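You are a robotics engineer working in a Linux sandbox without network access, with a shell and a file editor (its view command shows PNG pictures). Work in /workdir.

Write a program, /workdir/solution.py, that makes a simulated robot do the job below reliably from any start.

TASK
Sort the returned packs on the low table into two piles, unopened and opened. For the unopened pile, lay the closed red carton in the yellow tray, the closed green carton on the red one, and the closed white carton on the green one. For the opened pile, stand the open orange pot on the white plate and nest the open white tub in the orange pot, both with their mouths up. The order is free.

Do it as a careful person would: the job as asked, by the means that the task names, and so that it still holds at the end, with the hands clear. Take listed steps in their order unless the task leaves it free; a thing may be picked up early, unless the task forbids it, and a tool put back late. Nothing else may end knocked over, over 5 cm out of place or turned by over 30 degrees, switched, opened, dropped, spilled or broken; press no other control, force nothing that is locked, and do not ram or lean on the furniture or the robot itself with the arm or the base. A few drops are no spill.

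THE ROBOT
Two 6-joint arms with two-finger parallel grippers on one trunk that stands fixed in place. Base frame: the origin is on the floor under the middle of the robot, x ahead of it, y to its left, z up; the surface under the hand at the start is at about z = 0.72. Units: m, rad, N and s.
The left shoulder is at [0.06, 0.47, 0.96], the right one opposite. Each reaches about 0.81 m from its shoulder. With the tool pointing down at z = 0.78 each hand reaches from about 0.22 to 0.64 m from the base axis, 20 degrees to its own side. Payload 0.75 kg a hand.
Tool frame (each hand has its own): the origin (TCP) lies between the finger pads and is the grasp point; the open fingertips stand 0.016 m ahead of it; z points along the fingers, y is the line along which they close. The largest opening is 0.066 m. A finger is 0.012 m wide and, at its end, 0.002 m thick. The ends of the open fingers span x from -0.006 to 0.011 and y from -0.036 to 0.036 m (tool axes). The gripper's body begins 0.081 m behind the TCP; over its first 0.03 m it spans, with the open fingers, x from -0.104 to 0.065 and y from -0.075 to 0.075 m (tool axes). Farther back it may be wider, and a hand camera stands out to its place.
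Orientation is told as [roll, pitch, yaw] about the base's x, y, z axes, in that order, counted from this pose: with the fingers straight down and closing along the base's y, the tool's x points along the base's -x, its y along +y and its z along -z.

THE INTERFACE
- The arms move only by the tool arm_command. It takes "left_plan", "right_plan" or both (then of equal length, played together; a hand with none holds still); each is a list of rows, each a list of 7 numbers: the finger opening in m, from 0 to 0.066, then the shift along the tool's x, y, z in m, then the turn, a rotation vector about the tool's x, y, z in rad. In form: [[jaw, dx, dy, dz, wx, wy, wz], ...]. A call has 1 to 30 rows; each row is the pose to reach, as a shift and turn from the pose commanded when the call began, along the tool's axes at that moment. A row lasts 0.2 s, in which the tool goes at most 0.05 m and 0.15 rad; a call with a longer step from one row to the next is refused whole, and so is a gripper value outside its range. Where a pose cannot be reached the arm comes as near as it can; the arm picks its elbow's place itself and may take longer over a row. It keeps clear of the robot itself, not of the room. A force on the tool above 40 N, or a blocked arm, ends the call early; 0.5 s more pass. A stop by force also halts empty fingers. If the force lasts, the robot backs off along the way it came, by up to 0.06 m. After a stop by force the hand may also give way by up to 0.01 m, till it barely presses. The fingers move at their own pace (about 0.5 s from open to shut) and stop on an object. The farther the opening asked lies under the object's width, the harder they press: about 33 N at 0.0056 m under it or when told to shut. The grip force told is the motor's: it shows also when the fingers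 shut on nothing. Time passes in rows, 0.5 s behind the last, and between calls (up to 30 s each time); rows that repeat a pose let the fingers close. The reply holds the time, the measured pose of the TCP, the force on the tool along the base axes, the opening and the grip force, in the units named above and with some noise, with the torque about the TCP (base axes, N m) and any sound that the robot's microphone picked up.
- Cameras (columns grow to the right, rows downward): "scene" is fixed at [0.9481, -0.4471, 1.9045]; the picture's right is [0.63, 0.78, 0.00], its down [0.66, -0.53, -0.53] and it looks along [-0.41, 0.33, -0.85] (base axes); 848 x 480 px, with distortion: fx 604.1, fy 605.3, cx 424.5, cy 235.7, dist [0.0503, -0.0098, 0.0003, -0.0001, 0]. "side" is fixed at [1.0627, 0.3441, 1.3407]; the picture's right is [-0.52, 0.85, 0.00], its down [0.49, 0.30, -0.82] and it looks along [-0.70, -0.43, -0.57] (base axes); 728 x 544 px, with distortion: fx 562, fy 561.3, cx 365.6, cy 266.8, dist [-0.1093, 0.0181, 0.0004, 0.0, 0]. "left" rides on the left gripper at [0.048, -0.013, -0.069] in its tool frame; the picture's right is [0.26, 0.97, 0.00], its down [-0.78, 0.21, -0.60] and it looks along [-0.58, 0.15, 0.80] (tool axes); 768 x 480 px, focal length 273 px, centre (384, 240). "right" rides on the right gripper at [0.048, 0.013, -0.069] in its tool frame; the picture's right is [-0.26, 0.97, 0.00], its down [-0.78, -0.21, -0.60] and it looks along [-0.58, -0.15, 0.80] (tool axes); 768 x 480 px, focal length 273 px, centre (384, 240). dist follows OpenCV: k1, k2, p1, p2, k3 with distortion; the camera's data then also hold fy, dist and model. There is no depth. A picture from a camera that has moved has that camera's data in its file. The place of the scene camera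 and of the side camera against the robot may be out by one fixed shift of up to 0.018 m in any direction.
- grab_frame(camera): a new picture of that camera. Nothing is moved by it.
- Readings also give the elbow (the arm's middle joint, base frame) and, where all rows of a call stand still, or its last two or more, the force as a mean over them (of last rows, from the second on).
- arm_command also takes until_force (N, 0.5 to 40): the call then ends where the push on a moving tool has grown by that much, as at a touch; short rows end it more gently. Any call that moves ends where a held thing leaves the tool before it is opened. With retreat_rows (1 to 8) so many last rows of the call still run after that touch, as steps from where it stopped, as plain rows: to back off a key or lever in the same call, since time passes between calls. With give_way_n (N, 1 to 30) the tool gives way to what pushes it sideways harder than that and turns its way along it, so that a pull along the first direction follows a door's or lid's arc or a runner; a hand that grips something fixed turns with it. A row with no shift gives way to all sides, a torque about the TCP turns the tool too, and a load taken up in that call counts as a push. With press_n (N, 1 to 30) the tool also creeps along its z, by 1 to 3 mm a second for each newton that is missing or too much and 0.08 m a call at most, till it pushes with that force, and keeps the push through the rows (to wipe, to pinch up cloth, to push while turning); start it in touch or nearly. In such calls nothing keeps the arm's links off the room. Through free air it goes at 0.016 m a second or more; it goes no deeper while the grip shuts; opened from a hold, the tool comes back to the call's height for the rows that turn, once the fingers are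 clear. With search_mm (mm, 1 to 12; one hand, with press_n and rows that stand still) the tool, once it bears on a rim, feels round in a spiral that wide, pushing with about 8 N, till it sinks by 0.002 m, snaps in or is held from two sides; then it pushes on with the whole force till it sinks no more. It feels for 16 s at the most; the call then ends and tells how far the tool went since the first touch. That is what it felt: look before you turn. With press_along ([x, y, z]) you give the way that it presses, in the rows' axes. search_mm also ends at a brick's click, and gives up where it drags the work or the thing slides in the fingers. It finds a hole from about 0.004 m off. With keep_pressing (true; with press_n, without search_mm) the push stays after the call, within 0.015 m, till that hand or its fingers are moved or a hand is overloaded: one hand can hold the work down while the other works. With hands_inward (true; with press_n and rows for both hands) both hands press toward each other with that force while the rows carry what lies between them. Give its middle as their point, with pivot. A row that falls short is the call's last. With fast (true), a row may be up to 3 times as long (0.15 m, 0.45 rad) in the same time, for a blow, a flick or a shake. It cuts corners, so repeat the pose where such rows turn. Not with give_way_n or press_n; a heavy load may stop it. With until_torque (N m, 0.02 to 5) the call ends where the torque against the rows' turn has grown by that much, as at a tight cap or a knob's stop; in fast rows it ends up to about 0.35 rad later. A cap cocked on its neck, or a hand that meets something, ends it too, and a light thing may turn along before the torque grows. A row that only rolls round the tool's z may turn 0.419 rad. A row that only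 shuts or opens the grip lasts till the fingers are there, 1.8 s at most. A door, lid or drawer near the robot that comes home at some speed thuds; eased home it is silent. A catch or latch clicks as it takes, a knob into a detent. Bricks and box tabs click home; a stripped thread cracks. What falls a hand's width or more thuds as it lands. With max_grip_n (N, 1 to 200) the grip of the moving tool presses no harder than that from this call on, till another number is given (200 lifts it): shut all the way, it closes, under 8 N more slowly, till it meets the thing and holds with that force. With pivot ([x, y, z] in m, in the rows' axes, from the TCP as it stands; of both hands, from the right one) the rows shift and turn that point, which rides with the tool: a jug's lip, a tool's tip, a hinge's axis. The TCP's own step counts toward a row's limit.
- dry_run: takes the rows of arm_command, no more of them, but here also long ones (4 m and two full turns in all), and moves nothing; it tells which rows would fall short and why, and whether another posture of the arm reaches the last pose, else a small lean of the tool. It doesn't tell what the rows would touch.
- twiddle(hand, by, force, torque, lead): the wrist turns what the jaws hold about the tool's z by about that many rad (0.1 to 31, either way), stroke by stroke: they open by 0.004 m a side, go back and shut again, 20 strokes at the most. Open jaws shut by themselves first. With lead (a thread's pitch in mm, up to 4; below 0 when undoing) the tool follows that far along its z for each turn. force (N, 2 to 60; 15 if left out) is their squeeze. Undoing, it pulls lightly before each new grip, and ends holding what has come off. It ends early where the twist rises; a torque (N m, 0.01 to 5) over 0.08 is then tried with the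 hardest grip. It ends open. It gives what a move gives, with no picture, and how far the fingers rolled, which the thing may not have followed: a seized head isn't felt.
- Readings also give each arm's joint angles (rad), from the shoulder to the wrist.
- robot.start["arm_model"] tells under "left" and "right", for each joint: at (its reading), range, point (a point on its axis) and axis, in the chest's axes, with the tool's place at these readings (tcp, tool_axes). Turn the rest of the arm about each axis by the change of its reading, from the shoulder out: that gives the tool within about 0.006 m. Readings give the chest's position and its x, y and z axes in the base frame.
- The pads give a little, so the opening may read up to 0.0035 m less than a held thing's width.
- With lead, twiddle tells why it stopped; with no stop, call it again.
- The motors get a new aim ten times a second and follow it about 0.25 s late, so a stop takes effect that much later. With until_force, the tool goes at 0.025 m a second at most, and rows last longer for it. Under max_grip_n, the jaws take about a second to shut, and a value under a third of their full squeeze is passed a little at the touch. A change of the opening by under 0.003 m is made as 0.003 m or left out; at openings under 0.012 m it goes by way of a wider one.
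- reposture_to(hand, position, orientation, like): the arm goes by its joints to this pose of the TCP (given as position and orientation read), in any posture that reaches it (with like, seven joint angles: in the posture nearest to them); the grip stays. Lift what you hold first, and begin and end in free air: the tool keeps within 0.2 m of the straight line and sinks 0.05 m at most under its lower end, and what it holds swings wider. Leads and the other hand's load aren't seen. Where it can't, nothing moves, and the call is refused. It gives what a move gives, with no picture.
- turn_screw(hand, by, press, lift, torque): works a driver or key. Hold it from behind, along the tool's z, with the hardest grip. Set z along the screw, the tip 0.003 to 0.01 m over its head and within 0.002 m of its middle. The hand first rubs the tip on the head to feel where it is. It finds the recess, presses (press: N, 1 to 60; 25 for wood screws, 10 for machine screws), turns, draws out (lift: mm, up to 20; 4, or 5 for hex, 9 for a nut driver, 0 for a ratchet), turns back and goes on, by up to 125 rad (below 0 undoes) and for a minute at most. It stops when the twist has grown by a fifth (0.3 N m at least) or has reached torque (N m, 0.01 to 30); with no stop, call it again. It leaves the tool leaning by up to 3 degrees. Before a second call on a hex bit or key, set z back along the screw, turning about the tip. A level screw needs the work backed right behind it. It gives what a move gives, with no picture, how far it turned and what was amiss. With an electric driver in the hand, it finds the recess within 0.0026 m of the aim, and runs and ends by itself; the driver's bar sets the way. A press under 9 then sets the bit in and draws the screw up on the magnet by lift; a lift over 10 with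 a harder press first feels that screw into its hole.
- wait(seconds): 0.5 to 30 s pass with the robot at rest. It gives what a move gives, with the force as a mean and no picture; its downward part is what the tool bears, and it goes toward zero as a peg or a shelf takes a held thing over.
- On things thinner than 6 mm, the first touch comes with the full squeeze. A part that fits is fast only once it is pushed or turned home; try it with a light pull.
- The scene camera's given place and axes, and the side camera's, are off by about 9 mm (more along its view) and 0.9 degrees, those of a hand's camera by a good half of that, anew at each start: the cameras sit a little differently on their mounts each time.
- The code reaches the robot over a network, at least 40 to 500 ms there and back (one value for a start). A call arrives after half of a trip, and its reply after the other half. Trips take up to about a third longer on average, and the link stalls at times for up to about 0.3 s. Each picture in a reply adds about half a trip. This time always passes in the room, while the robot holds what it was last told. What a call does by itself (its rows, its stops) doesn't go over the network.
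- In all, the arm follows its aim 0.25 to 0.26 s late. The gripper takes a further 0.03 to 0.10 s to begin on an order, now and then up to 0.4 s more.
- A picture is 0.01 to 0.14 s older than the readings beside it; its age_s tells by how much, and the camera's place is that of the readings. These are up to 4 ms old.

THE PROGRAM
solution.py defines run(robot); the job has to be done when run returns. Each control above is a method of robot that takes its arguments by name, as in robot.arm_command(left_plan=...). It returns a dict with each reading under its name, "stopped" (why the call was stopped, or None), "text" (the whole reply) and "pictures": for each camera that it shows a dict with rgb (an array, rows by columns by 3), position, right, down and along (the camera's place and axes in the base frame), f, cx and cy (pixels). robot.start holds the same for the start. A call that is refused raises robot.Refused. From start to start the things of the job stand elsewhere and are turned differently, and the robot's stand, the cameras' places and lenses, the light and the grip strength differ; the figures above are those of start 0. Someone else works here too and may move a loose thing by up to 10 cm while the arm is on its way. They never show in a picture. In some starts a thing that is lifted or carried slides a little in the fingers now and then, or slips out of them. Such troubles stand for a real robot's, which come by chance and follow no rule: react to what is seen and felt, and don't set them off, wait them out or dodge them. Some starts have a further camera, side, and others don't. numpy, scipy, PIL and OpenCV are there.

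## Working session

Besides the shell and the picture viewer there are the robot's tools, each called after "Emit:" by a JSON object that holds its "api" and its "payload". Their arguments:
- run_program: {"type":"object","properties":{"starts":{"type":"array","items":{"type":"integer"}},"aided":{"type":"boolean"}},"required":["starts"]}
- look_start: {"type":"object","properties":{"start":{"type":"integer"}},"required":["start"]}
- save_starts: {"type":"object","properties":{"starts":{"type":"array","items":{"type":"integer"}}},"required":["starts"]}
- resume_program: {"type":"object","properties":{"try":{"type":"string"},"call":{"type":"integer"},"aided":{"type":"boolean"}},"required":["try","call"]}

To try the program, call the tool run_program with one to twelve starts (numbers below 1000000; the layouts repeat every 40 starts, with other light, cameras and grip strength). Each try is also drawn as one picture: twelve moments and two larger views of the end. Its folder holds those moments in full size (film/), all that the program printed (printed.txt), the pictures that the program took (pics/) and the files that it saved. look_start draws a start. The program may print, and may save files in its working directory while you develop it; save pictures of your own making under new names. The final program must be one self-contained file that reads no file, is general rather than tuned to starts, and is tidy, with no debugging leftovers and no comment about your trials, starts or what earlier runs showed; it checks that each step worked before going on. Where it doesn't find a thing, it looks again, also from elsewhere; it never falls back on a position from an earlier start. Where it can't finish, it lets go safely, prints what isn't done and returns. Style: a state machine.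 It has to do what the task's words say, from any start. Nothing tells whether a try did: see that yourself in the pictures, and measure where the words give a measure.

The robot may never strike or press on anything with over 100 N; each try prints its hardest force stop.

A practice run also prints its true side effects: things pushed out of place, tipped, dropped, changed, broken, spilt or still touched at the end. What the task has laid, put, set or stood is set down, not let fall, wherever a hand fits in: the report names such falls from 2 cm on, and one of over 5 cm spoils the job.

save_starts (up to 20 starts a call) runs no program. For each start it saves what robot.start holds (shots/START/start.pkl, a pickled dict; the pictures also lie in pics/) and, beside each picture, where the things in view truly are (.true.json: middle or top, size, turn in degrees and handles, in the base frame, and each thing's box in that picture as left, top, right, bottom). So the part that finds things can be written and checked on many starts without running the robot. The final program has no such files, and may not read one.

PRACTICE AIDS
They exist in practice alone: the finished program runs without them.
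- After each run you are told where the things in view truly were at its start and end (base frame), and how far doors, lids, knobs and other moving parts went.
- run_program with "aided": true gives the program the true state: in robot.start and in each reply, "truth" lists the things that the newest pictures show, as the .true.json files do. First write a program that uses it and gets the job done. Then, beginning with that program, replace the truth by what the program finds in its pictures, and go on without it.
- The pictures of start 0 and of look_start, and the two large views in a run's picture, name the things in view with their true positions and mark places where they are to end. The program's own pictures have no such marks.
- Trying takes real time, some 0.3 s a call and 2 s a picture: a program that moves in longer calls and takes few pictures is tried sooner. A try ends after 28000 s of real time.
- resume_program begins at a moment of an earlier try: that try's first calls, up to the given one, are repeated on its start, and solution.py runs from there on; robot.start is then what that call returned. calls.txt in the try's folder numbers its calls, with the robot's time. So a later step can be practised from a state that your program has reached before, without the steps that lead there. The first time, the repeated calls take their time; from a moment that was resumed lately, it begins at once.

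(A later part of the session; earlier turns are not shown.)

```bash
cd /workdir/dev; cat parts/7_plan.py parts/9_debug.py
```

```text
# ---------------------------------------------------------------------------------------------
# Planning: where to grip, where to set down, and the ways in between
# ---------------------------------------------------------------------------------------------

BEAM = Thing("beam", Box(0.4, 1.4, 0.83), upright(-0.022, 0.0, 0.0))
GRIP_DEPTH = {"red": 0.012, "green": 0.016, "white": 0.020, "pot": 0.021, "tub": 0.008}
WALL = 0.002
HOVER = 0.085
SLANTS = (0.0, 0.45, -0.45, 0.9)
LIFT = 0.02
SHORT_OF_FLOOR = 0.012
DROP_IN = {None: 0.03, "plate": 0.04, "pot": 0.078, "tray": 0.065, "red": 0.04, "green": 0.03}
TURNS = np.array([upright(0, 0, 0, yaw) for yaw in np.arange(24) * np.pi / 12])


def backed(poses, distance, slant=0.0):
    """Tool poses drawn back along the fingers, or at a slant toward the hand's camera."""
    return poses @ make_pose(distance * np.array([np.sin(slant), 0.0, -np.cos(slant)]))


def lifted(poses, height):
    return make_pose((0.0, 0.0, height)) @ poses


def levelled(pose):
    return upright(*pose[:3, 3], yaw_of(pose))


def thickness(shape):
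    """What lies between the fingers: a cup's wall or a carton's width."""
    return WALL if shape.is_round else shape.width


def release_gap(shape):
    return min(JAW_OPEN, thickness(shape) + (0.014 if shape.is_round else 0.009))


def load_balls(held):
    """Small balls over the held thing, in the tool's axes."""
    rings = [held.shape.foot, held.shape.top]
    if not held.shape.is_round:
        rings += [(ring + np.roll(ring, 1, 0)) / 2 for ring in rings]
    points = apply(held.pose, np.concatenate(rings))
    return np.c_[points, np.full(len(points), 0.001)]


def grips(thing):
    """The tool's poses in the thing's axes, and their prices."""
    shape = thing.shape
    z = shape.height - min(GRIP_DEPTH[thing.name], shape.height / 2)
    if shape.is_round:
        flare = (shape.radius - shape.foot_radius) / shape.height
        middle = shape.foot_radius + flare * z - WALL / 2
        places = [(make_pose((0.0, side * middle, z), turn([-side * flare, 0.0, 0.0])), 0.0) for side in (-1, 1)]
    else:
        places = [(make_pose((share * shape.length, 0.0, z)), 14 * share ** 2)
                  for share in (0, -0.17, 0.17, -0.34, 0.34)]
    found = [(place @ make_pose(rotation=turn([0.0, lean, 0.0]) @ TOOL_DOWN) @ make_pose(-GRIP_POINT),
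              aside + 1.5 * lean ** 2)
             for (place, aside), lean in itertools.product(places, np.radians(range(-45, 46, 5)))]
    return map(np.array, zip(*found))


def stances(thing):
    """Poses of the thing as the fingers may treat it: turned into itself, and then a little askew.

    A carton that is taken askew lines up as the fingers close.  Gives both turns, and prices.
    """
    if thing.shape.is_round:
        return TURNS, np.tile(np.eye(3), (len(TURNS), 1, 1)), np.zeros(len(TURNS))
    skews = [(roll, 0.0) for roll in (0, -0.12, 0.12, -0.24, 0.24)]
    skews += itertools.product((-0.2, 0.0, 0.2), (-0.3, 0.3))
    return map(np.array, zip(*[(spin, turn([roll, 0.0, yaw]), 4 * abs(roll) + 16 * roll ** 2 + 8 * abs(yaw))
                               for spin in TURNS[::12] for roll, yaw in skews]))


def openings(shape):
    """Finger openings for the approach, and their prices."""
    spare = (0.026, 0.016) if shape.is_round else (0.022, 0.010)
    return [(min(JAW_OPEN, thickness(shape) + extra), price) for extra, price in zip(spare, (0.0, 0.4))]


def seats(thing, base):
    """The poses that a thing may take on or in its base, and their prices."""
    local = lifted(TURNS, base.shape.seat)
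    prices = (0.0 if thing.shape.is_round else 0.4) * np.abs(local[:, 1, 0])
    if base.name == "tray":
        places = (qmc.Halton(4, scramble=False).random(1500) - 0.5) * [0.11, 0.06, 2 * np.pi, 1]
        local = np.r_[local, [upright(x, y, base.shape.seat + SHORT_OF_FLOOR * (k > 0), yaw) for x, y, yaw, k in places]]
        local = local[base.shape.outside(apply(local, thing.shape.foot)).max(1) < -0.014]
        prices = (10 * np.linalg.norm(local[:, :2, 3], axis=1) + 0.4 * np.abs(local[:, 0, 0] * local[:, 1, 0])
                  + 2.0 * (local[:, 2, 3] > base.shape.seat))
    return levelled(base.pose) @ local, prices


@dataclass
class Take:
    """A way to take a thing.  stance is the tool's pose in the thing's axes as the fingers close,
    and grip is that pose once they hold it."""
    price: float
    arm: Arm
    name: str
    stance: np.ndarray
    grip: np.ndarray
    jaw: float
    slant: float


@dataclass
class Move:
    """Taking a thing and giving it the pose seat, on its base or, with none, on the table."""
    price: float
    take: Take
    base: str
    seat: np.ndarray


class Planner:
    def __init__(self, room):
        self.room = room
        self.random = np.random.default_rng(0)
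        self.disregarded = None

    def obstacles(self):
        return self.room.standing(but=(self.disregarded,)) + self.room.drill + [BEAM]

    def clearance(self, arm, poses, gap, touched=(), load=None):
        """How much room the arm has at each pose.  Fingers and load may meet the touched things."""
        centres, radii = arm.balls(poses, gap, load)
        meeting = np.arange(len(radii)) < 2 * len(FINGER_BALLS) + (0 if load is None else len(load))
        room = (centres[..., 2] - TABLE_Z - radii) * (1 + 4 * meeting if touched else 1)
        low, high = centres.min(0) - radii[:, None] - 0.04, centres.max(0) + radii[:, None] + 0.04
        for thing in self.obstacles():
            hull = apply(thing.pose, thing.shape.hull)
            near = ((low < hull.max(0)) & (high > hull.min(0))).all(1) & ~(meeting & (thing.name in touched))
            pad = radii[near] + (0.004 if thing.name == "drill" else 0.0)
            room[:, near] = np.minimum(room[:, near], thing.distance(centres[:, near]) - pad)
        return room.min(1)

    def effort(self, arm, stations, gap, touched):
        """The price of each of some short motions, given as arrays of poses along them."""
        strain, room = np.zeros(len(stations[0])), np.ones(len(stations[0]))
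        for poses in stations:
            strain[strain < 1] = np.maximum(strain[strain < 1], arm.strain(poses[strain < 1]))
        for poses in stations:
            possible = (strain < 1) & (room > 0)
            if possible.any():
                room[possible] = np.minimum(room[possible], self.clearance(arm, poses[possible], gap, touched))
        twist = arm.kinematics.solve(stations[0])[0][:, [3, 5]]
        prices = 1.6 * strain ** 4 + 4 * ramp(room, 0.028, 0.0) ** 3 + twist ** 2 @ [0.08, 0.04]
        return np.where((strain < 1) & (room > 0.001), prices, np.inf)

    def picking(self, arm, name, tools, jaw, slant=0.0):
        way = [backed(tools, distance, slant) for distance in (HOVER, 0.055, 0.028)]
        prices = self.effort(arm, [tools, lifted(tools, LIFT)] + way, jaw, (name,))
        rise = 0.058 if SHAPES[name].is_round else 0.04
        return np.where(way[0][:, 2, 3] - tools[:, 2, 3] > rise, prices + abs(slant), np.inf)

    def placing(self, arm, thing, base, tools):
        touched = (thing.name,) if base in (None, "tray") else (thing.name, base)
        way = [backed(tools, 0.035), backed(tools, HOVER), lifted(tools, DROP_IN[base])]
        return self.effort(arm, [tools] + way, release_gap(thing.shape), touched)

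    def vacant(self, thing, poses, but, margin):
        """Which of the poses the thing can be lowered into without meeting another."""
        outline = load_balls(thing.at(np.eye(4)))[:, :3]
        points = np.r_[outline, outline * [0.5, 0.5, 1], outline + [0, 0, 0.12]]
        points = apply(poses, points)
        free = np.ones(len(poses), bool)
        for other in self.obstacles():
            if other.name not in but:
                free &= other.distance(points).min(1) > margin
        return free

    def free_seats(self, thing, base):
        poses, prices = seats(thing, self.room.things[base])
        pile = next(pile for pile in PILES if base in pile)
        keep = np.isfinite(prices) & self.vacant(thing, poses, pile[:pile.index(base) + 2], 0.005)
        return poses[keep], prices[keep]

    def free_spots(self, thing, margin=0.035):
        """Poses on the open table, among the places where things are known to have stood."""
        border = cv2.convexHull(np.array(self.room.ground, np.float32))
        tray = self.room.things.get("tray")
        places = [upright(x, y, TABLE_Z) for x, y in grid(*WORKSPACE, 0.04)
                  if cv2.pointPolygonTest(border, (x, y), True) > thing.shape.radius / 2]
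        poses = (np.array(places)[:, None] @ TURNS[::2]).reshape(-1, 4, 4)
        if tray:
            poses = poses[tray.shape.outside(apply(inverse(tray.pose), poses[:, :3, 3])) > 0]
        return poses[self.vacant(thing, poses, (thing.name,), margin)]

    def takes(self, name):
        """The best way for each hand to get each grip on the thing, the cheapest first."""
        thing = self.room.things[name]
        if any(self.room.rests_on(other.name, name) for other in self.room.standing(but=(self.disregarded,))):
            return []
        (tools, prices), (turns, skews, extras) = grips(thing), stances(thing)
        local, holds = turns @ tools[:, None], turns @ tools[:, None]
        local[..., :3, :3] = skews @ holds[..., :3, :3]
        local[..., :3, 3] += (holds[..., :3, :3] - local[..., :3, :3]) @ GRIP_POINT
        local[..., 2, 3] += 0.01 * np.abs(skews[:, 2, 1])
        poses = (levelled(thing.pose) @ local).reshape(-1, 4, 4)
        needed = thickness(thing.shape) + 0.009 + 0.03 * np.abs(skews[:, 1, 0])
        ways, found = list(itertools.product(openings(thing.shape), SLANTS)), []
        for arm in self.room.arms.values():
            totals = np.array([self.picking(arm, name, poses, jaw, slant).reshape(len(tools), -1)
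                               + np.where(jaw > needed, narrow + extras, np.inf) for (jaw, narrow), slant in ways])
            for k in np.flatnonzero(np.isfinite(totals).any((0, 2))):
                way, j = np.unravel_index(totals[:, k].argmin(), totals[:, k].shape)
                (jaw, _), slant = ways[way]
                found.append(Take(totals[way, k, j] + prices[k], arm, name, local[k, j], holds[k, j], jaw, slant))
        return sorted(found, key=lambda take: take.price)

    def moves(self, name, base, poses, prices):
        """The ways to bring a thing to one of the poses, the best first."""
        thing, found = self.room.things[name], []
        for take in self.takes(name) if len(poses) else ():
            if len(found) > 8 and take.price + prices.min() > sorted(move.price for move in found)[8]:
                break
            totals = take.price + prices + self.placing(take.arm, thing, base, poses @ take.grip)
            if np.isfinite(totals.min()):
                found.append(Move(totals.min(), take, base, poses[totals.argmin()]))
        return sorted(found, key=lambda move: move.price)

    def direct(self, name, base):
        return self.moves(name, base, *self.free_seats(self.room.things[name], base))

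    def relays(self, name, base):
        """The ways to set a thing on the table where a hand can take it on to its base."""
        thing = self.room.things[name]
        spots, (poses, prices) = self.free_spots(thing), self.free_seats(thing, base)
        if not len(spots) or not len(poses):
            return []
        onward, jaw = np.full(len(spots), np.inf), openings(thing.shape)[0][0]
        for arm in self.room.arms.values():
            ends = [(price + (prices + self.placing(arm, thing, base, poses @ tool)).min(), tool)
                    for tool, price in zip(*grips(thing))]
            for rest, tool in sorted(ends, key=lambda end: end[0])[:5]:
                if np.isfinite(rest):
                    onward = np.minimum(onward, rest + self.picking(arm, name, spots @ tool, jaw))
        best = np.argsort(onward)[:min(200, np.isfinite(onward).sum())]
        both_ways = np.r_[spots[best], spots[best] @ TURNS[12]]
        return self.moves(name, None, both_ways, np.tile(onward[best], 2) + 1.0)

    def clearings(self, name, base):
        """The ways to move aside a thing that keeps another from being taken or set down."""
        found = []
        for other in self.room.standing(but=("tray", "plate", name, base)):
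            self.disregarded = other.name
            helps = self.direct(name, base) or self.relays(name, base)
            self.disregarded = None
            if helps:
                spots = self.free_spots(other)
                near = np.linalg.norm(spots[:, :2, 3] - self.room.things[name].pose[:2, 3], axis=1)
                found += self.moves(other.name, None, spots, helps[0].price + 1.0 + 3 * ramp(near, 0.22, 0.1))
        return sorted(found, key=lambda move: move.price)

    def options(self, name, base):
        """The moves that bring a thing onto its base or nearer to that end, the best first."""
        found = self.direct(name, base)
        for fallback, good_enough in ((self.relays, 3.5), (self.clearings, 4.5)):
            if not found or found[0].price > good_enough:
                found = sorted(found + fallback(name, base), key=lambda move: move.price)
        return found

    def routable(self, move):
        take = move.take
        thing = self.room.things[take.name]
        tool = levelled(thing.pose) @ take.stance
        if not self.route(take.arm, take.arm.pose, backed(tool, HOVER, take.slant), take.jaw):
            return False
        self.disregarded = take.name
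        way = self.route(take.arm, lifted(tool, LIFT), lifted(move.seat @ take.grip, DROP_IN[move.base]),
                         thickness(thing.shape), load_balls(thing.at(inverse(take.grip))))
        self.disregarded = None
        return way is not None

    def seat_for_held(self, base):
        """The best pose for the held thing on its base or, with none, on the table; or None."""
        arm, held = self.room.holder, self.room.held
        if base:
            poses, prices = self.free_seats(held, base)
        else:
            poses = self.free_spots(held, 0.02)
            prices = 4 * np.linalg.norm(poses[:, :2, 3] - arm.pose[:2, 3], axis=1)
        if not len(poses):
            return None
        totals = prices + self.placing(arm, held, base, poses @ inverse(held.pose))
        return poses[totals.argmin()] if np.isfinite(totals.min()) else None

    def way_out(self, arm, name):
        """The end of the freest straight way on which the open fingers can leave a thing."""
        def price(slant):
            poses = line(arm.pose, backed(arm.pose, HOVER, slant), 6)
            tight = ramp(self.clearance(arm, poses, arm.gap, (name,)), 0.02, -0.01)
            flat = ramp(poses[-1, 2, 3] - arm.pose[2, 3], 0.055, 0.03)
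            return (tight ** 2).sum() + 0.3 * abs(slant) + flat + 2 * ramp(arm.strain(poses).max(), 0.95, 1.1)

        return backed(arm.pose, HOVER, min(SLANTS, key=price))

    def lookout(self, view, above, base):
        """A pose near above from which the hand's camera sees the base past the held thing."""
        arm, held, thing = self.room.holder, self.room.held, self.room.things[base]
        poses = np.array([shifted(above, way * reach + [0, 0, rise]) for way in circle(12)
                          for reach in (0.04, 0.07, 0.1, 0.13) for rise in (0.01, 0.04)])
        poses = poses[(arm.strain(poses) < 1) & (self.clearance(arm, poses, arm.gap, load=load_balls(held)) > 0.015)]
        best, view = (0.0, above), copy.copy(view)
        for pose in poses:
            view.carrier = pose
            share = outline_of(view, thing, self.room.standing() + [held.at(pose @ held.pose)]).share
            best = max(best, (share - 2.5 * np.linalg.norm(pose[:3, 3] - above[:3, 3]), pose), key=lambda pair: pair[0])
        return best[1]

    def resting_pose(self, arm):
        """A pose high by the shoulder that looks over the table and hides little of it."""
        places = grid(*WORKSPACE * [1, 0.6], 0.06)
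        places, side = np.c_[places, np.full(len(places), TABLE_Z)], SIDE[arm.hand]
        choices = []
        for bearing, price in ((-0.3, 0.0), (-0.8, 0.05), (0.25, 0.05)):
            place = arm.kinematics.shoulder + [0.29 * np.cos(bearing), 0.29 * side * np.sin(bearing), 0.16]
            heading = np.arctan2(-place[1], 0.52 - place[0])
            pose = make_pose(place, turn([0.0, 0.0, heading]) @ turn([0.0, -0.35, 0.0]) @ TOOL_DOWN)
            centres, radii = arm.balls(pose[None], JAW_OPEN)
            hidden = [behind(np.c_[centres[0], radii], places, camera[:3, 3]).mean()
                      for camera in self.room.cameras.values()]
            choices.append((price + np.mean(hidden), pose))
        return min(choices, key=lambda choice: choice[0])[1]

    def route(self, arm, start, goal, gap, load=None):
        """Poses between which the arm can go straight, from start to goal, or None."""
        other = next(each for each in self.room.arms.values() if each is not arm).bulk

        def room_at(poses):
            centres, radii = arm.balls(poses, gap, load)
            between = np.linalg.norm(centres[:, :, None] - other[:, :3], axis=-1) - other[:, 3] - radii[:, None]
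            return np.minimum(self.clearance(arm, poses, gap, load=load), between.min((1, 2)))

        ends = np.array([start, goal])
        end_room, end_strain = room_at(ends), arm.strain(ends)

        def passable(poses):
            gone = np.linalg.norm(poses[:, None, :3, 3] - ends[:, :3, 3], axis=-1)
            needed = np.minimum(wide, (end_room - 0.003 + widening * gone).min(1))
            limit = np.maximum(easy, (end_strain + 0.05 - 0.6 * gone).max(1))
            return (arm.strain(poses) < limit) & (room_at(poses) > needed)

        for wide, widening, easy, count in ((0.025, 0.15, 0.7, 150), (0.025, 0.15, 0.95, 150),
                                            (0.013, 0.05, 1.0, 400), (0.004, 0.0, 1.0, 400)):
            vias = self.vias(start, goal, count)
            nodes = np.r_[ends, vias[passable(vias)][:30 + count // 4]]
            path = shortest_path(nodes, load is not None, lambda a, b: passable(
                line(a, b, steps_between(a, b, 0.012, 0.08))).all())
            if path:
                return path
        return None

    def vias(self, start, goal, count):
        """Poses through which a way might lead; all lean as the start or the goal does."""
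        poses = [raised(end, height) for end in (start, goal) for height in (0.02, 0.045, 0.07, 0.1, 0.14, 0.2)]
        poses += [backed(end, distance, slant) for end in (start, goal) for distance in (0.04, 0.08)
                  for slant in SLANTS]
        for _ in range(count):
            share = self.random.uniform()
            place = (1 - share) * start[:3, 3] + share * goal[:3, 3] + self.random.normal(0, [0.07, 0.07, 0])
            place[2] += 0.3 * self.random.uniform() ** 2
            spin = turn([0.0, 0.0, self.random.normal(0, 0.9)])
            poses.append(make_pose(place, spin @ (start if self.random.uniform() > share else goal)[:3, :3]))
        return np.array(poses)


def shortest_path(nodes, low, passable):
    """The cheapest passable way from the first node to the second; with low, height costs."""
    places, axes = nodes[:, :3, 3], nodes[:, :3, :3].reshape(-1, 9)
    costs = (np.linalg.norm(places[:, None] - places, axis=-1) + 0.02
             + 0.04 * np.linalg.norm(axes[:, None] - axes, axis=-1))
    if low:
        costs *= 1 + 5 * (places[:, None, 2] + places[:, 2] - 2 * TABLE_Z)
    checked = set()
    for _ in range(250):
        before = dijkstra(costs, indices=0, return_predecessors=True)[1]
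        path = [1]
        while path[-1] > 0:
            path.append(before[path[-1]])
        if path[-1] < 0:
            return None
        for a, b in set(zip(path, path[1:])) - checked:
            if not passable(nodes[a], nodes[b]):
                costs[a, b] = costs[b, a] = 0
                break
            checked.add((a, b))
        else:
            return [nodes[k] for k in path[-2::-1]]
    return None




# ======================= debug hooks =======================
import os, time, pickle, traceback
np.set_printoptions(precision=1, suppress=True, linewidth=200)
_N = {'staples box': 'red', 'panel pins box': 'green', 'bandage box': 'white', 'screw pot': 'pot', 'screw tub': 'tub', 'side plate': 'plate', 'tees tray': 'tray', 'screw gun': 'gun'}
_D = dict(n=0, calls=0, truth={}, clock=0, t0=time.time(), moves=[], raw=[])
def _log(*a):
    with open('log.txt', 'a') as f: print(f"[{_D['calls']:3d} {_D['clock']:.0f}s]", *a, file=f)
def _md(d): return np.r_[d[:3] * 1e3, np.degrees(d[3:])]
class _Robot:
    def __init__(s, r): s.r, s.start, s.Refused = r, r.start, r.Refused
    def __getattr__(s, k):
        def call(**kw):
            rep = getattr(s.r, k)(**kw); _D['calls'] += 1; _D['clock'] = rep.get('clock', _D['clock']); _D['last'] = rep
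            if k == 'grab_frame':
                _D['truth'] = {_N[t['name']]: t for t in rep.get('truth', []) if t['name'] in _N and 'centre' in t}
            if rep.get('stopped') or 'heard' in rep.get('text', '') or 'sound' in rep.get('text', ''): _log('REPLY', [l for l in rep['text'].split('\n') if 'ft_force' in l or 'heard' in l or 'sound' in l or '_position' in l])
            return rep
        return call
def _wrap(cls, name, after):
    old = getattr(cls, name)
    def new(self, *a, **k):
        r = old(self, *a, **k); after(self, r, *a, **k); return r
    setattr(cls, name, new)
def _after_match(m, seen, camera, view, starts=()):
    _D['n'] += 1; things = m.placed(); out = []
    for t in things:
        if t.name not in seen: continue
        s = f"{t.name[:3]}{'*' if m.held and m.held.name == t.name else ''} {seen[t.name][0]:.2f}/{seen[t.name][1]:.1f}"
        tr = _D['truth'].get(t.name)
        if tr and 'centre' in tr: s += str(((apply(t.pose, [0, 0, t.shape.height / 2]) - tr['centre']) * 1e3).round().astype(int)).replace(' ', ',').replace(',,', ',').replace('[,', '[')
        out.append(s)
    _log(f"  #{_D['n']} {camera}:", ' '.join(out))
    im = (255 * (view.rgb[:, :, ::-1] / 255) ** 0.8).astype(np.uint8).copy()
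    for t in things:
        o = outline_of(view, t, things + m.drill)
        for u, kd in zip(o.pixels, o.kinds): cv2.circle(im, tuple((u * 16).astype(int)), 20, [(255, 0, 255), (255, 255, 0), (255, 0, 0)][kd], -1, cv2.LINE_AA, 4)
    cv2.putText(im, f"#{_D['n']} {_D.get('state')} {camera}", (5, 20), 0, 0.7, (0, 255, 255), 2)
    cv2.imwrite(f"dbg_{_D['n']:03d}.jpg", im, [1, 80])
_wrap(Map, 'match', _after_match)
def _after_send(arm, r, aims, jaw):
    _D['moves'].append((_D['calls'], _D.get('state'), arm.hand, len(aims), arm.aim.copy(), arm.reading.copy(), arm.pose, arm.gap, _D['last'].get(arm.hand + '_ft_force'), _D['last'].get(arm.hand + '_finger_force')))
_wrap(Arm, 'send', _after_send)
_wrap(Arm, 'settle', lambda arm, r, *a, **k: _log(f'  settle off {r * 1e3:.1f}'))
_wrap(Arm, 'feel_to', lambda arm, r, pose, *a, **k: _log(f'  feel short {r * 1e3:.1f} left', _md(difference(pose, arm.pose))))
_wrap(Arm, 'set_jaw', lambda arm, r, jaw, *a: _log(f'  jaw {jaw:.3f} gap {arm.gap:.4f}'))
_wrap(Map, 'refit_held', lambda m, r: _log(f'  held {r:.2f} gap {m.holder.gap:.4f} vs plan', _md(difference(inverse(m.held.pose), _D['job'].move.take.grip)), 'tilt %.1f' % np.degrees(tilt_of(m.holder.pose @ m.held.pose))))
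_wrap(Map, 'find_drill', lambda m, r, v: _log('  drill', None if m.drill_pose is None else (m.drill_pose[:2, 3] * 1e3, round(np.degrees(yaw_of(m.drill_pose))))))
_wrap(Map, 'lose', lambda m, r, n: _log('  LOSE', n))
_wrap(Map, 'find', lambda m, r, n, v: _log('  find', n, r and (round(float(r[0]), 2), r[1].pose[:3, 3] * 1e3, r[1].shape.height)))
def _state(name):
    old = getattr(Job, name)
    def new(self):
        _D['state'] = name; _D['job'] = self
        _log(name.upper(), f"(real {time.time() - _D['t0']:.0f})", *([] if not self.arm else ['err', _md(difference(self.arm.pose, self.arm.reading))]))
        try: r = old(self)
        except Exception as e:
            _log('TROUBLE', repr(e)); raise
        if name == 'choose' and self.move:
            k = self.move.take
            _log(f"  MOVE {k.name}->{self.move.base} {k.arm.hand} lean {np.degrees(np.arccos(-k.grip[2, 2])):.0f} skew {np.degrees(np.linalg.norm(difference(k.stance, k.grip)[3:])):.0f} at", apply(k.grip, GRIP_POINT) * 1e3, f"jaw {k.jaw:.3f} slant {k.slant} price {k.price:.1f}/{self.move.price:.1f}")
        return r
    setattr(Job, name, new)
for _s in State:
    if _s is not State.DONE: _state(_s.name.lower())
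def run(robot):
    try: Job(_Robot(robot)).run()
    except Exception:
        _log(traceback.format_exc()); print(traceback.format_exc()[-600:])
    pickle.dump(_D['moves'], open('moves.pkl', 'wb'))
```

```bash
cd /workdir/dev; cat parts/2_view.py parts/3_search.py parts/4_kin.py
```

```text
# ---------------------------------------------------------------------------------------------
# Pictures
# ---------------------------------------------------------------------------------------------

# Hue in degrees (zero, one, one, zero) and saturation (zero, one) of the coloured things.
COLOURS = {
    "red": ((-22, -12, 7, 13), (0.42, 0.58)),
    "pot": ((4, 11, 27, 33), (0.55, 0.72)),
    "tray": ((27, 33, 56, 64), (0.52, 0.68)),
    "green": ((88, 106, 155, 170), (0.30, 0.46)),
    "drill": ((-95, -80, -35, -22), (0.18, 0.30)),
}

# Corners of a finger in tool axes, y counted outward from its gripping face.
FINGER_EDGES = np.array([[[8.9, 0.0, 14.6], [-1.3, -0.1, 14.2]],
                         [[8.2, 2.1, 14.6], [15.7, 17.9, -22.0]],
                         [[-1.3, -0.1, 14.2], [-24.8, 6.4, -50.0]]]) / 1000
FINGER_PARTS = [np.r_[FINGER_EDGES.reshape(-1, 3), np.array(
                    [[23, 28, -41], [25, 28, -52], [22, 28, -62], [22, 0, -62], [24, 0, -45], [-25, 0, -62]]) / 1000],
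                np.array(list(itertools.product((-25, 21), (-4, 42), (-62, -78)))) / 1000]


def finger_points(points, side, gap):
    return (points + [0, gap / 2, 0]) * [1, side, 1]


def camera_pose(picture):
    axes = np.array([picture["right"], picture["down"], picture["along"]], float).T
    return make_pose(picture["position"], Rotation.from_matrix(axes).as_matrix())


def sample(image, pixels):
    """The image's values at a 2-D array of pixel places."""
    grid = np.ascontiguousarray(pixels, np.float32)
    return cv2.remap(image, grid, None, cv2.INTER_LINEAR, borderMode=cv2.BORDER_REPLICATE)


def behind(balls, points, eye):
    """Which of the points the balls hide from the eye."""
    rays, centres = points - eye, balls[:, :3] - eye
    along = np.clip(unit(rays) @ centres.T, 0, np.linalg.norm(rays, axis=1, keepdims=True))
    misses = np.linalg.norm(unit(rays)[:, None] * along[..., None] - centres, axis=-1)
    return (misses < balls[:, 3]).any(1)


class View:
    """A picture.  Its camera sits at mount on a carrier: the tool, or a point of the room."""

    def __init__(self, picture, carrier, mount, gap=None):
        self.rgb = np.asarray(picture["rgb"], np.float32)[..., :3]
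        self.carrier, self.mount, self.gap = carrier, mount, gap
        self.focal = np.array([picture["f"], picture.get("fy", picture["f"])])
        self.centre = np.array([picture["cx"], picture["cy"]]) - 0.5
        self.radial = np.asarray(picture.get("dist", (0.0, 0.0)))[:2]
        self.size = np.array(self.rgb.shape[1::-1])
        self.layers, self.balls = {}, np.zeros((0, 4))

    @property
    def pose(self):
        return self.carrier @ self.mount

    def pixels(self, local):
        """Where points given in the camera's axes show; those behind it land far outside."""
        flat = local[..., :2] / np.maximum(local[..., 2:], 1e-3)
        square = np.minimum((flat ** 2).sum(-1, keepdims=True), 1.5)
        flat = flat * (1 + self.radial[0] * square + self.radial[1] * square ** 2)
        return np.clip(flat * self.focal + self.centre, -2e4, 2e4)

    def project(self, points):
        return self.pixels(apply(inverse(self.pose), points))

    def on_level(self, pixels, z):
        """Where the rays of pixels meet the level z."""
        flat = (pixels - self.centre) / self.focal
        square = (flat ** 2).sum(-1, keepdims=True)
        flat = flat / (1 + self.radial[0] * square + self.radial[1] * square ** 2)
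        pose = self.pose
        rays = np.c_[flat, np.ones(len(flat))] @ pose[:3, :3].T
        return pose[:3, 3] + rays * (z - pose[2, 3]) / np.minimum(rays[:, 2:], -1e-3)

    def layer(self, key, make):
        if key not in self.layers:
            self.layers[key] = np.asarray(make(), np.float32)
        return self.layers[key]

    def tones(self, blur):
        """Brightness and two colour contrasts, on a scale where shade counts little."""
        def make():
            logs = np.log(cv2.GaussianBlur(self.rgb, (0, 0), blur) + 12)
            return cv2.transform(logs, np.array([[0.3, 0.5, 0.2], [1.5, -1.5, 0], [0.5, 0.5, -1]]))
        return self.layer(("tones", blur), make)

    def grain(self, blur):
        """The edges' directions (as doubled angles) and strength, smeared over blur pixels."""
        def sharp():
            dx, dy = (cv2.Sobel(self.tones(0.8), cv2.CV_32F, *order) / 8 for order in ((1, 0), (0, 1)))
            xx, yy, xy = (dx * dx).sum(2), (dy * dy).sum(2), (dx * dy).sum(2)
            return np.dstack([xx - yy, 2 * xy]) / (xx + yy + 0.06 ** 2)[..., None]
        return self.layer(("grain", blur), lambda: cv2.GaussianBlur(
            self.layer("grain", sharp), (0, 0), blur) * np.hypot(1, blur / 1.5))

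    def likeness(self, name):
        """For each pixel, from 0 to 1, how well it has the thing's colour."""
        hue, saturation, value = cv2.split(self.layer("hsv", lambda: cv2.cvtColor(
            cv2.GaussianBlur(self.rgb, (0, 0), 0.8) / 255, cv2.COLOR_RGB2HSV)))

        def coloured():
            (a, b, c, d), vivid = COLOURS[name]
            signed = np.where(hue > 220, hue - 360, hue)
            return (ramp(signed, a, b) * ramp(signed, d, c) * ramp(saturation, *vivid)
                    * ramp(value, 0.05, 0.12))

        def white():
            usual = np.median(value[::4, ::4][value[::4, ::4] > 0.15])
            return ramp(saturation, 0.40, 0.26) * ramp(value, 0.7 * usual, min(1.6 * usual, 0.95))

        if name == "finger":
            return self.layer(name, lambda: ramp(value, 0.36, 0.16) * ramp(saturation, 0.7, 0.4))
        return self.layer(name, coloured) if name in COLOURS else self.layer("white", white)

    def clear(self):
        """1 where the picture shows the room, 0 on the hand's own fingers and at the border."""
        def make():
            mask = np.zeros(self.rgb.shape[:2], np.uint8)
            mask[1:-1, 1:-1] = 1
            for side, part in itertools.product((-1, 1), FINGER_PARTS if self.gap is not None else ()):
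                local = apply(inverse(self.mount), finger_points(part, side, self.gap))
                cv2.fillConvexPoly(mask, cv2.convexHull(self.pixels(local).astype(np.int32)), 0)
            return cv2.erode(mask, np.ones((7, 7), np.uint8))
        return self.layer("clear", make)

    def shows(self, pixels):
        return sample(self.clear(), pixels) > 0.5


@dataclass
class Outline:
    """The edges of a thing as a view should show them."""
    points: np.ndarray
    pixels: np.ndarray
    normals: np.ndarray
    kinds: np.ndarray
    share: float


def projected_edges(view, points, directions, middle):
    """The pixels of edge points, and the edges' normals in the picture, pointing outward."""
    pixels = view.project(points)
    normals = unit(view.project(points + 1e-4 * directions) - pixels) @ [[0, 1], [-1, 0]]
    outward = view.project(points + 1e-3 * (points - middle)) - pixels
    return pixels, normals * np.where((normals * outward).sum(1, keepdims=True) < 0, -1, 1)


def outline_of(view, thing, others):
    shape, pose, eye = thing.shape, thing.pose, view.pose[:3, 3]
    points, directions, kinds = shape.edges(apply(inverse(pose), eye))
    points = apply(pose, points)
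    pixels, normals = projected_edges(view, points, directions @ pose[:3, :3].T,
                                      apply(pose, [0, 0, 0.8 * shape.height]))
    seen = view.shows(pixels[None])[0] & ~behind(view.balls, points, eye)
    for other in others:
        if other.name != thing.name:
            seen &= ~other.hides(points, eye)
    return Outline(points[seen], pixels[seen], normals[seen], kinds[seen], seen.mean())


def edge_evidence(view, name, outline, reach):
    """Offsets up to reach pixels along each normal, and how much each looks like the edge."""
    step = max(0.5, reach / 10)
    count = int(np.ceil(reach / step))
    offsets = np.arange(-count - 6, count + 7) * step
    places = outline.pixels[:, None] + offsets[:, None] * outline.normals[:, None]
    tones = sample(view.tones(0.8 if step < 1.2 else 1.6), places)
    likeness = sample(view.likeness(name), places)

    def at(values, shift):
        return values[:, 6 + shift:len(offsets) - 6 + shift]

    change = at(tones, -2) - at(tones, 2)
    contrast = np.linalg.norm(change, axis=-1)
    inner = np.maximum(at(likeness, -3), at(likeness, -6))
    outer = np.minimum(at(likeness, 3), at(likeness, 6))
    if name in COLOURS or name == "finger":
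        border = 0.25 * (1 - outer) + 0.75 * np.clip(inner - outer, 0, 1)
        crease = 0.15 + 0.6 * np.maximum(inner, outer)
    else:
        border = crease = np.where(change[..., 0] > 0, 0.55 + 0.45 * inner, 0.3)
    evidence = np.where(outline.kinds[:, None] == CREASE, crease, border)
    evidence = evidence * contrast ** 2 / (contrast ** 2 + 0.12 ** 2)
    visible = view.shows(places)
    return offsets[6:-6], evidence * at(visible, 0), contrast


def find_edges(view, name, outline, reach):
    """For each point, the offset in pixels to the likeliest edge nearby, and its weight."""
    offsets, evidence, contrast = edge_evidence(view, name, outline, reach)
    before, here, after = contrast[:, :-2], contrast[:, 1:-1], contrast[:, 2:]
    peaks = evidence[:, 1:-1] * ((here >= before) & (here > after))
    choice = peaks * np.sqrt(here) * np.exp(-0.5 * (offsets[1:-1] / (0.7 * reach)) ** 2)
    best = np.arange(len(choice)), choice.argmax(1)
    bend = np.minimum(before[best] - 2 * here[best] + after[best], -1e-6)
    fraction = np.clip(0.5 * (before[best] - after[best]) / bend, -0.5, 0.5)
    return offsets[1:-1][best[1]] + fraction * (offsets[1] - offsets[0]), peaks[best]


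def pixel_gradients(view, outline):
    """By how many pixels each edge moves along its normal for each metre that its point moves."""
    pose = view.pose
    local = apply(inverse(pose), outline.points)
    scaled = outline.normals * view.focal / local[:, 2:]
    return np.c_[scaled, -(scaled * local[:, :2]).sum(1) / local[:, 2]] @ pose[:3, :3].T


def twist_rows(gradients, points, origin):
    return np.c_[gradients, np.cross(points - origin, gradients)]


def fit(view, things, priors, doubt, others, reaches):
    """Fit the view's carrier and the things together to the picture's edges.

    priors are the poses known beforehand (the carrier's, then the things'), doubt is their joint
    covariance.  The others only hide things.  Leaves the view at the fitted pose; returns the
    fitted things and the new doubt.
    """
    states = [view.carrier] + [thing.pose for thing in things]
    normal = stiffness = np.linalg.inv(doubt)
    for reach in reaches:
        placed = [thing.at(state) for thing, state in zip(things, states[1:])]
        blocks = []
        for index, thing in enumerate(placed, 1):
            outline = outline_of(view, thing, placed + list(others))
            if len(outline.points) < 6:
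                continue
            offsets, weights = find_edges(view, thing.name, outline, reach)
            gradients = pixel_gradients(view, outline)
            rows = np.zeros((len(offsets), len(stiffness)))
            rows[:, :6] = -twist_rows(gradients, outline.points, view.carrier[:3, 3])
            rows[:, 6 * index:6 * index + 6] = twist_rows(gradients, outline.points, thing.pose[:3, 3])
            noise = np.hypot(reach / 4, 0.0005 * np.linalg.norm(gradients, axis=1))
            blocks.append((rows / noise[:, None], offsets / noise,
                           weights * np.where(outline.kinds == OUTLINE, 0.25, 0.12)))
        if not blocks:
            break
        drift = np.concatenate([difference(*pair) for pair in zip(states, priors)])
        change, normal = robust_step(*joined(blocks), stiffness, drift)
        states = [nudged(state, twist) for state, twist in zip(states, change.reshape(-1, 6))]
        view.carrier = states[0]
    return [thing.at(state) for thing, state in zip(things, states[1:])], np.linalg.inv(normal)


def robust_step(rows, offsets, weights, stiffness, drift):
    """A least-squares step with a prior, in which stray edges lose their say."""
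    change = np.zeros(len(stiffness))
    for scale in (4.0, 2.5, 1.5, 1.2):
        trust = weights / (1 + ((offsets - rows @ change) / scale) ** 2) ** 1.5
        normal = rows.T @ (rows * trust[:, None]) + stiffness
        change = np.linalg.solve(normal, rows.T @ (trust * offsets) - stiffness @ drift)
    return change, normal


def support(view, thing, others):
    """How well the picture bears out a thing's edges (0 to 1), and the share of them in view."""
    outline = outline_of(view, thing, others)
    if len(outline.points) < 6:
        return 0.0, 0.0
    offsets, weights = find_edges(view, thing.name, outline, 3)
    slack = np.hypot(1.2, 0.0007 * np.linalg.norm(pixel_gradients(view, outline), axis=1))
    agreement = ramp(weights, 0.03, 0.3) * np.exp(-0.5 * (offsets / slack) ** 2)
    return np.average(agreement, weights=np.where(outline.kinds == OUTLINE, 1.0, 0.4)), outline.share


def calibrate_mount(shots, mount):
    """Find where a hand's camera truly sits from pictures of its fingers at several openings."""
    views = [(View(picture, np.eye(4), mount), gap) for picture, gap in shots]
    stiffness = np.linalg.inv(spread(0.004, 0.004, 0.007, 0.007))

    def descend(found, reaches):
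        for reach in reaches:
            blocks = []
            for (view, gap), side in itertools.product(views, (-1, 1)):
                view.mount = found
                points, directions, kinds = joined(
                    [segment(*finger_points(ends, side, gap), OUTLINE, count)
                     for ends, count in zip(FINGER_EDGES, (8, 20, 20))])
                middle = finger_points(np.array([0.003, 0.004, -0.005]), side, gap)
                outline = Outline(points, *projected_edges(view, points, directions, middle), kinds, 1.0)
                rows = -twist_rows(pixel_gradients(view, outline), points, found[:3, 3])
                blocks.append((rows, *find_edges(view, "finger", outline, reach)))
            rows, offsets, weights = joined(blocks)
            change, _ = robust_step(rows * 4 / reach, offsets * 4 / reach, 0.5 * weights,
                                    stiffness, difference(found, mount))
            found = nudged(found, change)
        return np.mean(weights * (np.abs(offsets) < 1)), found

    shifts = np.r_[np.zeros((1, 3)), 0.006 * np.eye(3), -0.006 * np.eye(3)]
    tries = [descend(shifted(mount, shift), (30, 20, 12, 6, 3, 2)) for shift in shifts]
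    return max(tries, key=lambda attempt: attempt[0])[1]


# ---------------------------------------------------------------------------------------------
# Finding things
# ---------------------------------------------------------------------------------------------

WORKSPACE = np.array([[0.18, -0.62], [0.84, 0.62]])
SURE = 0.56


def grid(low, high, step):
    axes = [np.arange(a, b + 1e-9, step) for a, b in zip(low, high)]
    return np.stack(np.meshgrid(*axes, indexing="ij"), -1).reshape(-1, len(axes))


def core(shape):
    """Points well within a thing's outline, most of them on its top."""
    top = np.r_[shape.top, (shape.top + np.roll(shape.top, 1, 0)) / 2][::1 + shape.is_round]
    return np.r_[top * [0.85, 0.85, 1], top * [0.55, 0.55, 1], top * [0.8, 0.8, 0.5]]


def colour_share(view, thing, others):
    """How much of what shows of the thing has its colour."""
    points = apply(thing.pose, core(thing.shape))
    pixels = view.project(points)[None]
    seen = view.shows(pixels)[0]
    for other in others:
        if other.name != thing.name:
            seen &= ~other.hides(points, view.pose[:3, 3])
    return sample(view.likeness(thing.name), pixels)[0][seen].mean() if seen.any() else 0.0


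def sweep(view, name, shape, others, places):
    """Rough scores of the thing's outline at each of some neighbouring places and at each yaw."""
    middle, eye = places.mean(0), view.pose[:3, 3]
    shifts = (places - middle)[:, None]
    scale = view.focal[0] / np.linalg.norm(middle + [0, 0, shape.height] - eye)
    grain = view.grain(1.5 * 2 ** np.clip(np.round(np.log2(0.002 * scale)), 0, 2))
    turns = 1 if shape.is_round else int(np.pi * shape.radius / 0.009)
    found = []
    for yaw in np.arange(turns) * np.pi / turns:
        pose = upright(*middle, yaw)
        points, directions, kinds = shape.edges(apply(inverse(pose), eye))
        points, directions = apply(pose, points[::2]), directions[::2] @ pose[:3, :3].T
        _, normals = projected_edges(view, points, directions, middle + [0, 0, 0.8 * shape.height])
        pixels = view.project(points + shifts)
        seen = view.shows(pixels)
        for other in others:
            seen &= ~other.hides((points + shifts).reshape(-1, 3), eye).reshape(seen.shape)
        doubled = np.c_[normals[:, 0] ** 2 - normals[:, 1] ** 2, 2 * normals[:, 0] * normals[:, 1]]
        edges = np.minimum((sample(grain, pixels) * doubled).sum(-1), 0.7)
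        border = kinds[::2] != CREASE
        step = max(3.0, 0.006 * scale) * normals[border]
        inner, outer = (sample(view.likeness(name), pixels[:, border] + way * step) for way in (-1, 1))
        scores = (np.where(seen, edges, 0.15).mean(1)
                  + np.where(seen[:, border], inner - outer, 0.1).mean(1) * (0.8 if name in COLOURS else 0.3))
        found.append((scores.max(), upright(*places[scores.argmax()], yaw)))
    return found


def search(view, name, shape, others, z, area=WORKSPACE, lean=0.01):
    """Look for a thing whose foot is at height z.  Returns its support and the thing, or None."""
    places = grid(*area, 0.006)
    places = np.c_[places, np.full(len(places), z)]
    slim = -shape.outside(np.zeros(3))
    for other in others:
        if abs(other.pose[2, 3] - z) < 0.002:
            places = places[other.shape.outside(apply(inverse(other.pose), places)) > slim - 0.02]
    if len(places):
        pixels = view.project(places[:, None] + circle(10) * 0.8 * slim + [0, 0, shape.height])
        tint = (sample(view.likeness(name), pixels) * view.shows(pixels)).mean(1)
        places = places[tint > max(0.12, (0.25 if name == "tub" else 0.5) * tint.max())]
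    tiles = np.floor((places[:, :2] - area[0]) / 0.09) @ [1, 100]
    eye, rough = view.pose[:3, 3], []
    for tile in np.unique(tiles):
        here = places[tiles == tile]
        probes = (here[::7, None] + circle(6) * shape.radius).reshape(-1, 3)
        rough += sweep(view, name, shape, [o for o in others if o.hides(probes, eye).any()], here)
    doubt = block_diag(spread(1e-5, 1e-5, 1e-5, 1e-5), spread(0.01, 0.004, lean, 0.1))
    best = (0.0, 0.0, None)
    for score, pose in sorted(rough, key=lambda entry: -entry[0])[:5]:
        (thing,), _ = fit(view, [Thing(name, shape, pose)], [view.carrier, pose], doubt, others,
                          (10, 6, 4, 3, 2))
        borne, share = support(view, thing, others)
        borne *= ramp(share, 0.15, 0.4) * ramp(colour_share(view, thing, others), 0.02, 0.12)
        if borne + score > best[0]:
            best = (borne + score, borne, thing)
    if best[1] < SURE:
        return None
    pose = best[2].pose
    top = view.on_level(view.project(apply(pose, [[0, 0, shape.height]])), z + shape.height)[0]
    return best[1], Thing(name, shape, upright(*top[:2], z, yaw_of(pose)))


def box_corners(box):
    x_from, x_to, half, z_from, z_to = box
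    return np.array(list(itertools.product((x_from, x_to), (-half, half), (z_from, z_to))))


def drill_match(view, pose, corners):
    """The purple that the drill would cover at a pose, and all purple shown or expected."""
    purple = view.layer("purple", lambda: (view.likeness("drill") * view.clear())[::2, ::2])
    clear = view.layer("half clear", lambda: view.clear()[::2, ::2])
    local = apply(inverse(view.pose) @ pose, corners)
    if local[..., 2].min() < 0.03:
        return 0.0, cv2.sumElems(purple)[0]
    mask, pixels = np.zeros(purple.shape, np.uint8), (view.pixels(local) * 4).astype(np.int32)
    for index in np.argsort(-np.linalg.norm(local.mean(1), axis=1)):
        cv2.fillConvexPoly(mask, cv2.convexHull(pixels[index]), int(index < len(DRILL_PURPLE)), shift=3)
    both, shown = (cv2.mean(layer, mask)[0] * cv2.countNonZero(mask) for layer in (purple, clear))
    return both, cv2.sumElems(purple)[0] + 0.7 * (shown - both)


def find_drill(views, before=None):
    """The pose at which the drill best explains the purple in the views, or None."""
    corners = np.array([box_corners(box) for box in DRILL_PURPLE + DRILL_BLACK])
    middles = corners.mean(1, keepdims=True)
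    probes = (middles + 0.6 * (corners - middles))[:len(DRILL_PURPLE)].reshape(-1, 3)
    places = grid(WORKSPACE[0] - 0.05, WORKSPACE[1] + 0.05, 0.015)
    shifts = np.c_[places, np.full(len(places), TABLE_Z)][:, None]

    def misfit(place):
        pose = upright(*place[:2], TABLE_Z, place[2])
        both, either = np.transpose([drill_match(view, pose, corners) for view in views])
        return 1 - (both / np.sqrt(either + 100)).sum() / (either / np.sqrt(either + 100) + 1).sum()

    def refined(seed):
        simplex = seed + np.r_[np.zeros((1, 3)), np.diag([0.012, 0.012, 0.2])]
        return minimize(misfit, seed, method="Nelder-Mead", options={"initial_simplex": simplex, "maxfev": 70})

    seeds = []
    for yaw in np.arange(12) * np.pi / 6:
        scores = 0.0
        for view in views:
            pixels = view.project(apply(upright(0, 0, 0, yaw), probes) + shifts)
            scores = scores + (sample(view.likeness("drill"), pixels) * view.shows(pixels)).mean(1)
        seeds.append(np.r_[places[scores.argmax()], yaw])
    seeds = sorted(seeds, key=misfit)
    seeds = seeds[:5] if before is None else seeds[:2] + [np.r_[before[:2, 3], yaw_of(before)]]
    results = sorted(map(refined, seeds), key=lambda result: result.fun)
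    place = results[0].x
    reversed_place = place + [-0.04 * np.cos(place[2]), -0.04 * np.sin(place[2]), np.pi]
    best = min(refined(place), refined(reversed_place), key=lambda result: result.fun)
    return upright(*best.x[:2], TABLE_Z, best.x[2]) if best.fun < 0.75 else None


# ---------------------------------------------------------------------------------------------
# The arms' geometry
# ---------------------------------------------------------------------------------------------

TOOL_DOWN = np.diag([-1.0, 1.0, -1.0])


def about(axis, angles):
    """Rotation matrices about the x, y or z axis (0, 1, 2)."""
    i, j = (axis + 1) % 3, (axis + 2) % 3
    matrices = np.tile(np.eye(3), (len(angles), 1, 1))
    matrices[:, i, i] = matrices[:, j, j] = np.cos(angles)
    matrices[:, j, i], matrices[:, i, j] = np.sin(angles), -np.sin(angles)
    return matrices


class Kinematics:
    """One arm.  Its six joint angles are counted as the right arm's are, for either arm."""

    def __init__(self, hand, start):
        model = start["arm_model"][hand]
        points = np.array(model["point"]) + start["chest position"]
        self.shoulder = points[1]
        self.upper = np.linalg.norm(points[3] - points[1])
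        self.fore = np.linalg.norm(points[5] - points[3])
        self.hand = np.linalg.norm(np.array(model["tcp"]) - model["point"][5])
        self.crank = np.arccos((points[3] - points[1])[2] / self.upper) - model["at"][1]
        self.limits = np.array(model["range"])[[0, 1, 3, 4, 5, 6]]

    def solve(self, poses):
        """The joint angles for some tool poses, and how far the wrist is from the shoulder."""
        wrist = poses[:, :3, 3] - self.hand * poses[:, :3, 2] - self.shoulder
        stretch = np.linalg.norm(wrist, axis=1)
        bearing = np.arctan2(wrist[:, 1], wrist[:, 0])
        slope = np.arccos(wrist[:, 2] / stretch)

        def corner(near, far):
            return np.arccos(np.clip((stretch ** 2 + near ** 2 - far ** 2) / (2 * stretch * near), -1, 1))

        lift = slope - corner(self.upper, self.fore) - self.crank
        fore = slope + corner(self.fore, self.upper)
        rest = (about(2, bearing) @ about(1, fore)).transpose(0, 2, 1) @ poses[:, :3, :3]
        return np.c_[bearing, lift, fore - lift, np.arctan2(rest[:, 1, 2], rest[:, 0, 2]),
                     np.arccos(np.clip(rest[:, 2, 2], -1, 1)),
                     np.arctan2(rest[:, 2, 1], -rest[:, 2, 0])], stretch

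    def chain(self, joints):
        """The elbows and the tool poses for some sets of joint angles."""
        base = about(2, joints[:, 0])
        fore = base @ about(1, joints[:, 1] + joints[:, 2])
        elbows = self.shoulder + self.upper * (base @ about(1, joints[:, 1] + self.crank))[:, :, 2]
        poses = np.tile(np.eye(4), (len(joints), 1, 1))
        poses[:, :3, :3] = fore @ about(2, joints[:, 3]) @ about(1, joints[:, 4]) @ about(2, joints[:, 5])
        poses[:, :3, 3] = elbows + self.fore * fore[:, :, 2] + self.hand * poses[:, :3, 2]
        return elbows, poses

    def joints(self, pose):
        return self.solve(pose[None])[0][0]

    def pose(self, joints):
        return self.chain(joints[None])[1][0]

    def jacobian(self, joints):
        poses = self.chain(np.r_[joints[None], joints + 1e-4 * np.eye(6)])[1]
        return np.array([difference(pose, poses[0]) for pose in poses[1:]]).T / 1e-4

    def strain(self, joints, stretch):
        """0 for an easy posture, and over 1 for one that the arm can't be trusted to hold."""
        room = np.minimum(joints - self.limits[:, 0], self.limits[:, 1] - joints)
        cramp = (1.25 - room / [0.5, 0.16, 0.5, 0.5, 0.5, 0.5]).max(1)
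        return np.max([(stretch - 0.50) / 0.092, (0.26 - stretch) / 0.08, cramp,
                       (0.65 - joints[:, 4]) / 0.42, (np.abs(joints[:, 3]) - 1.3) / 1.0,
                       np.zeros(len(joints))], axis=0)
```

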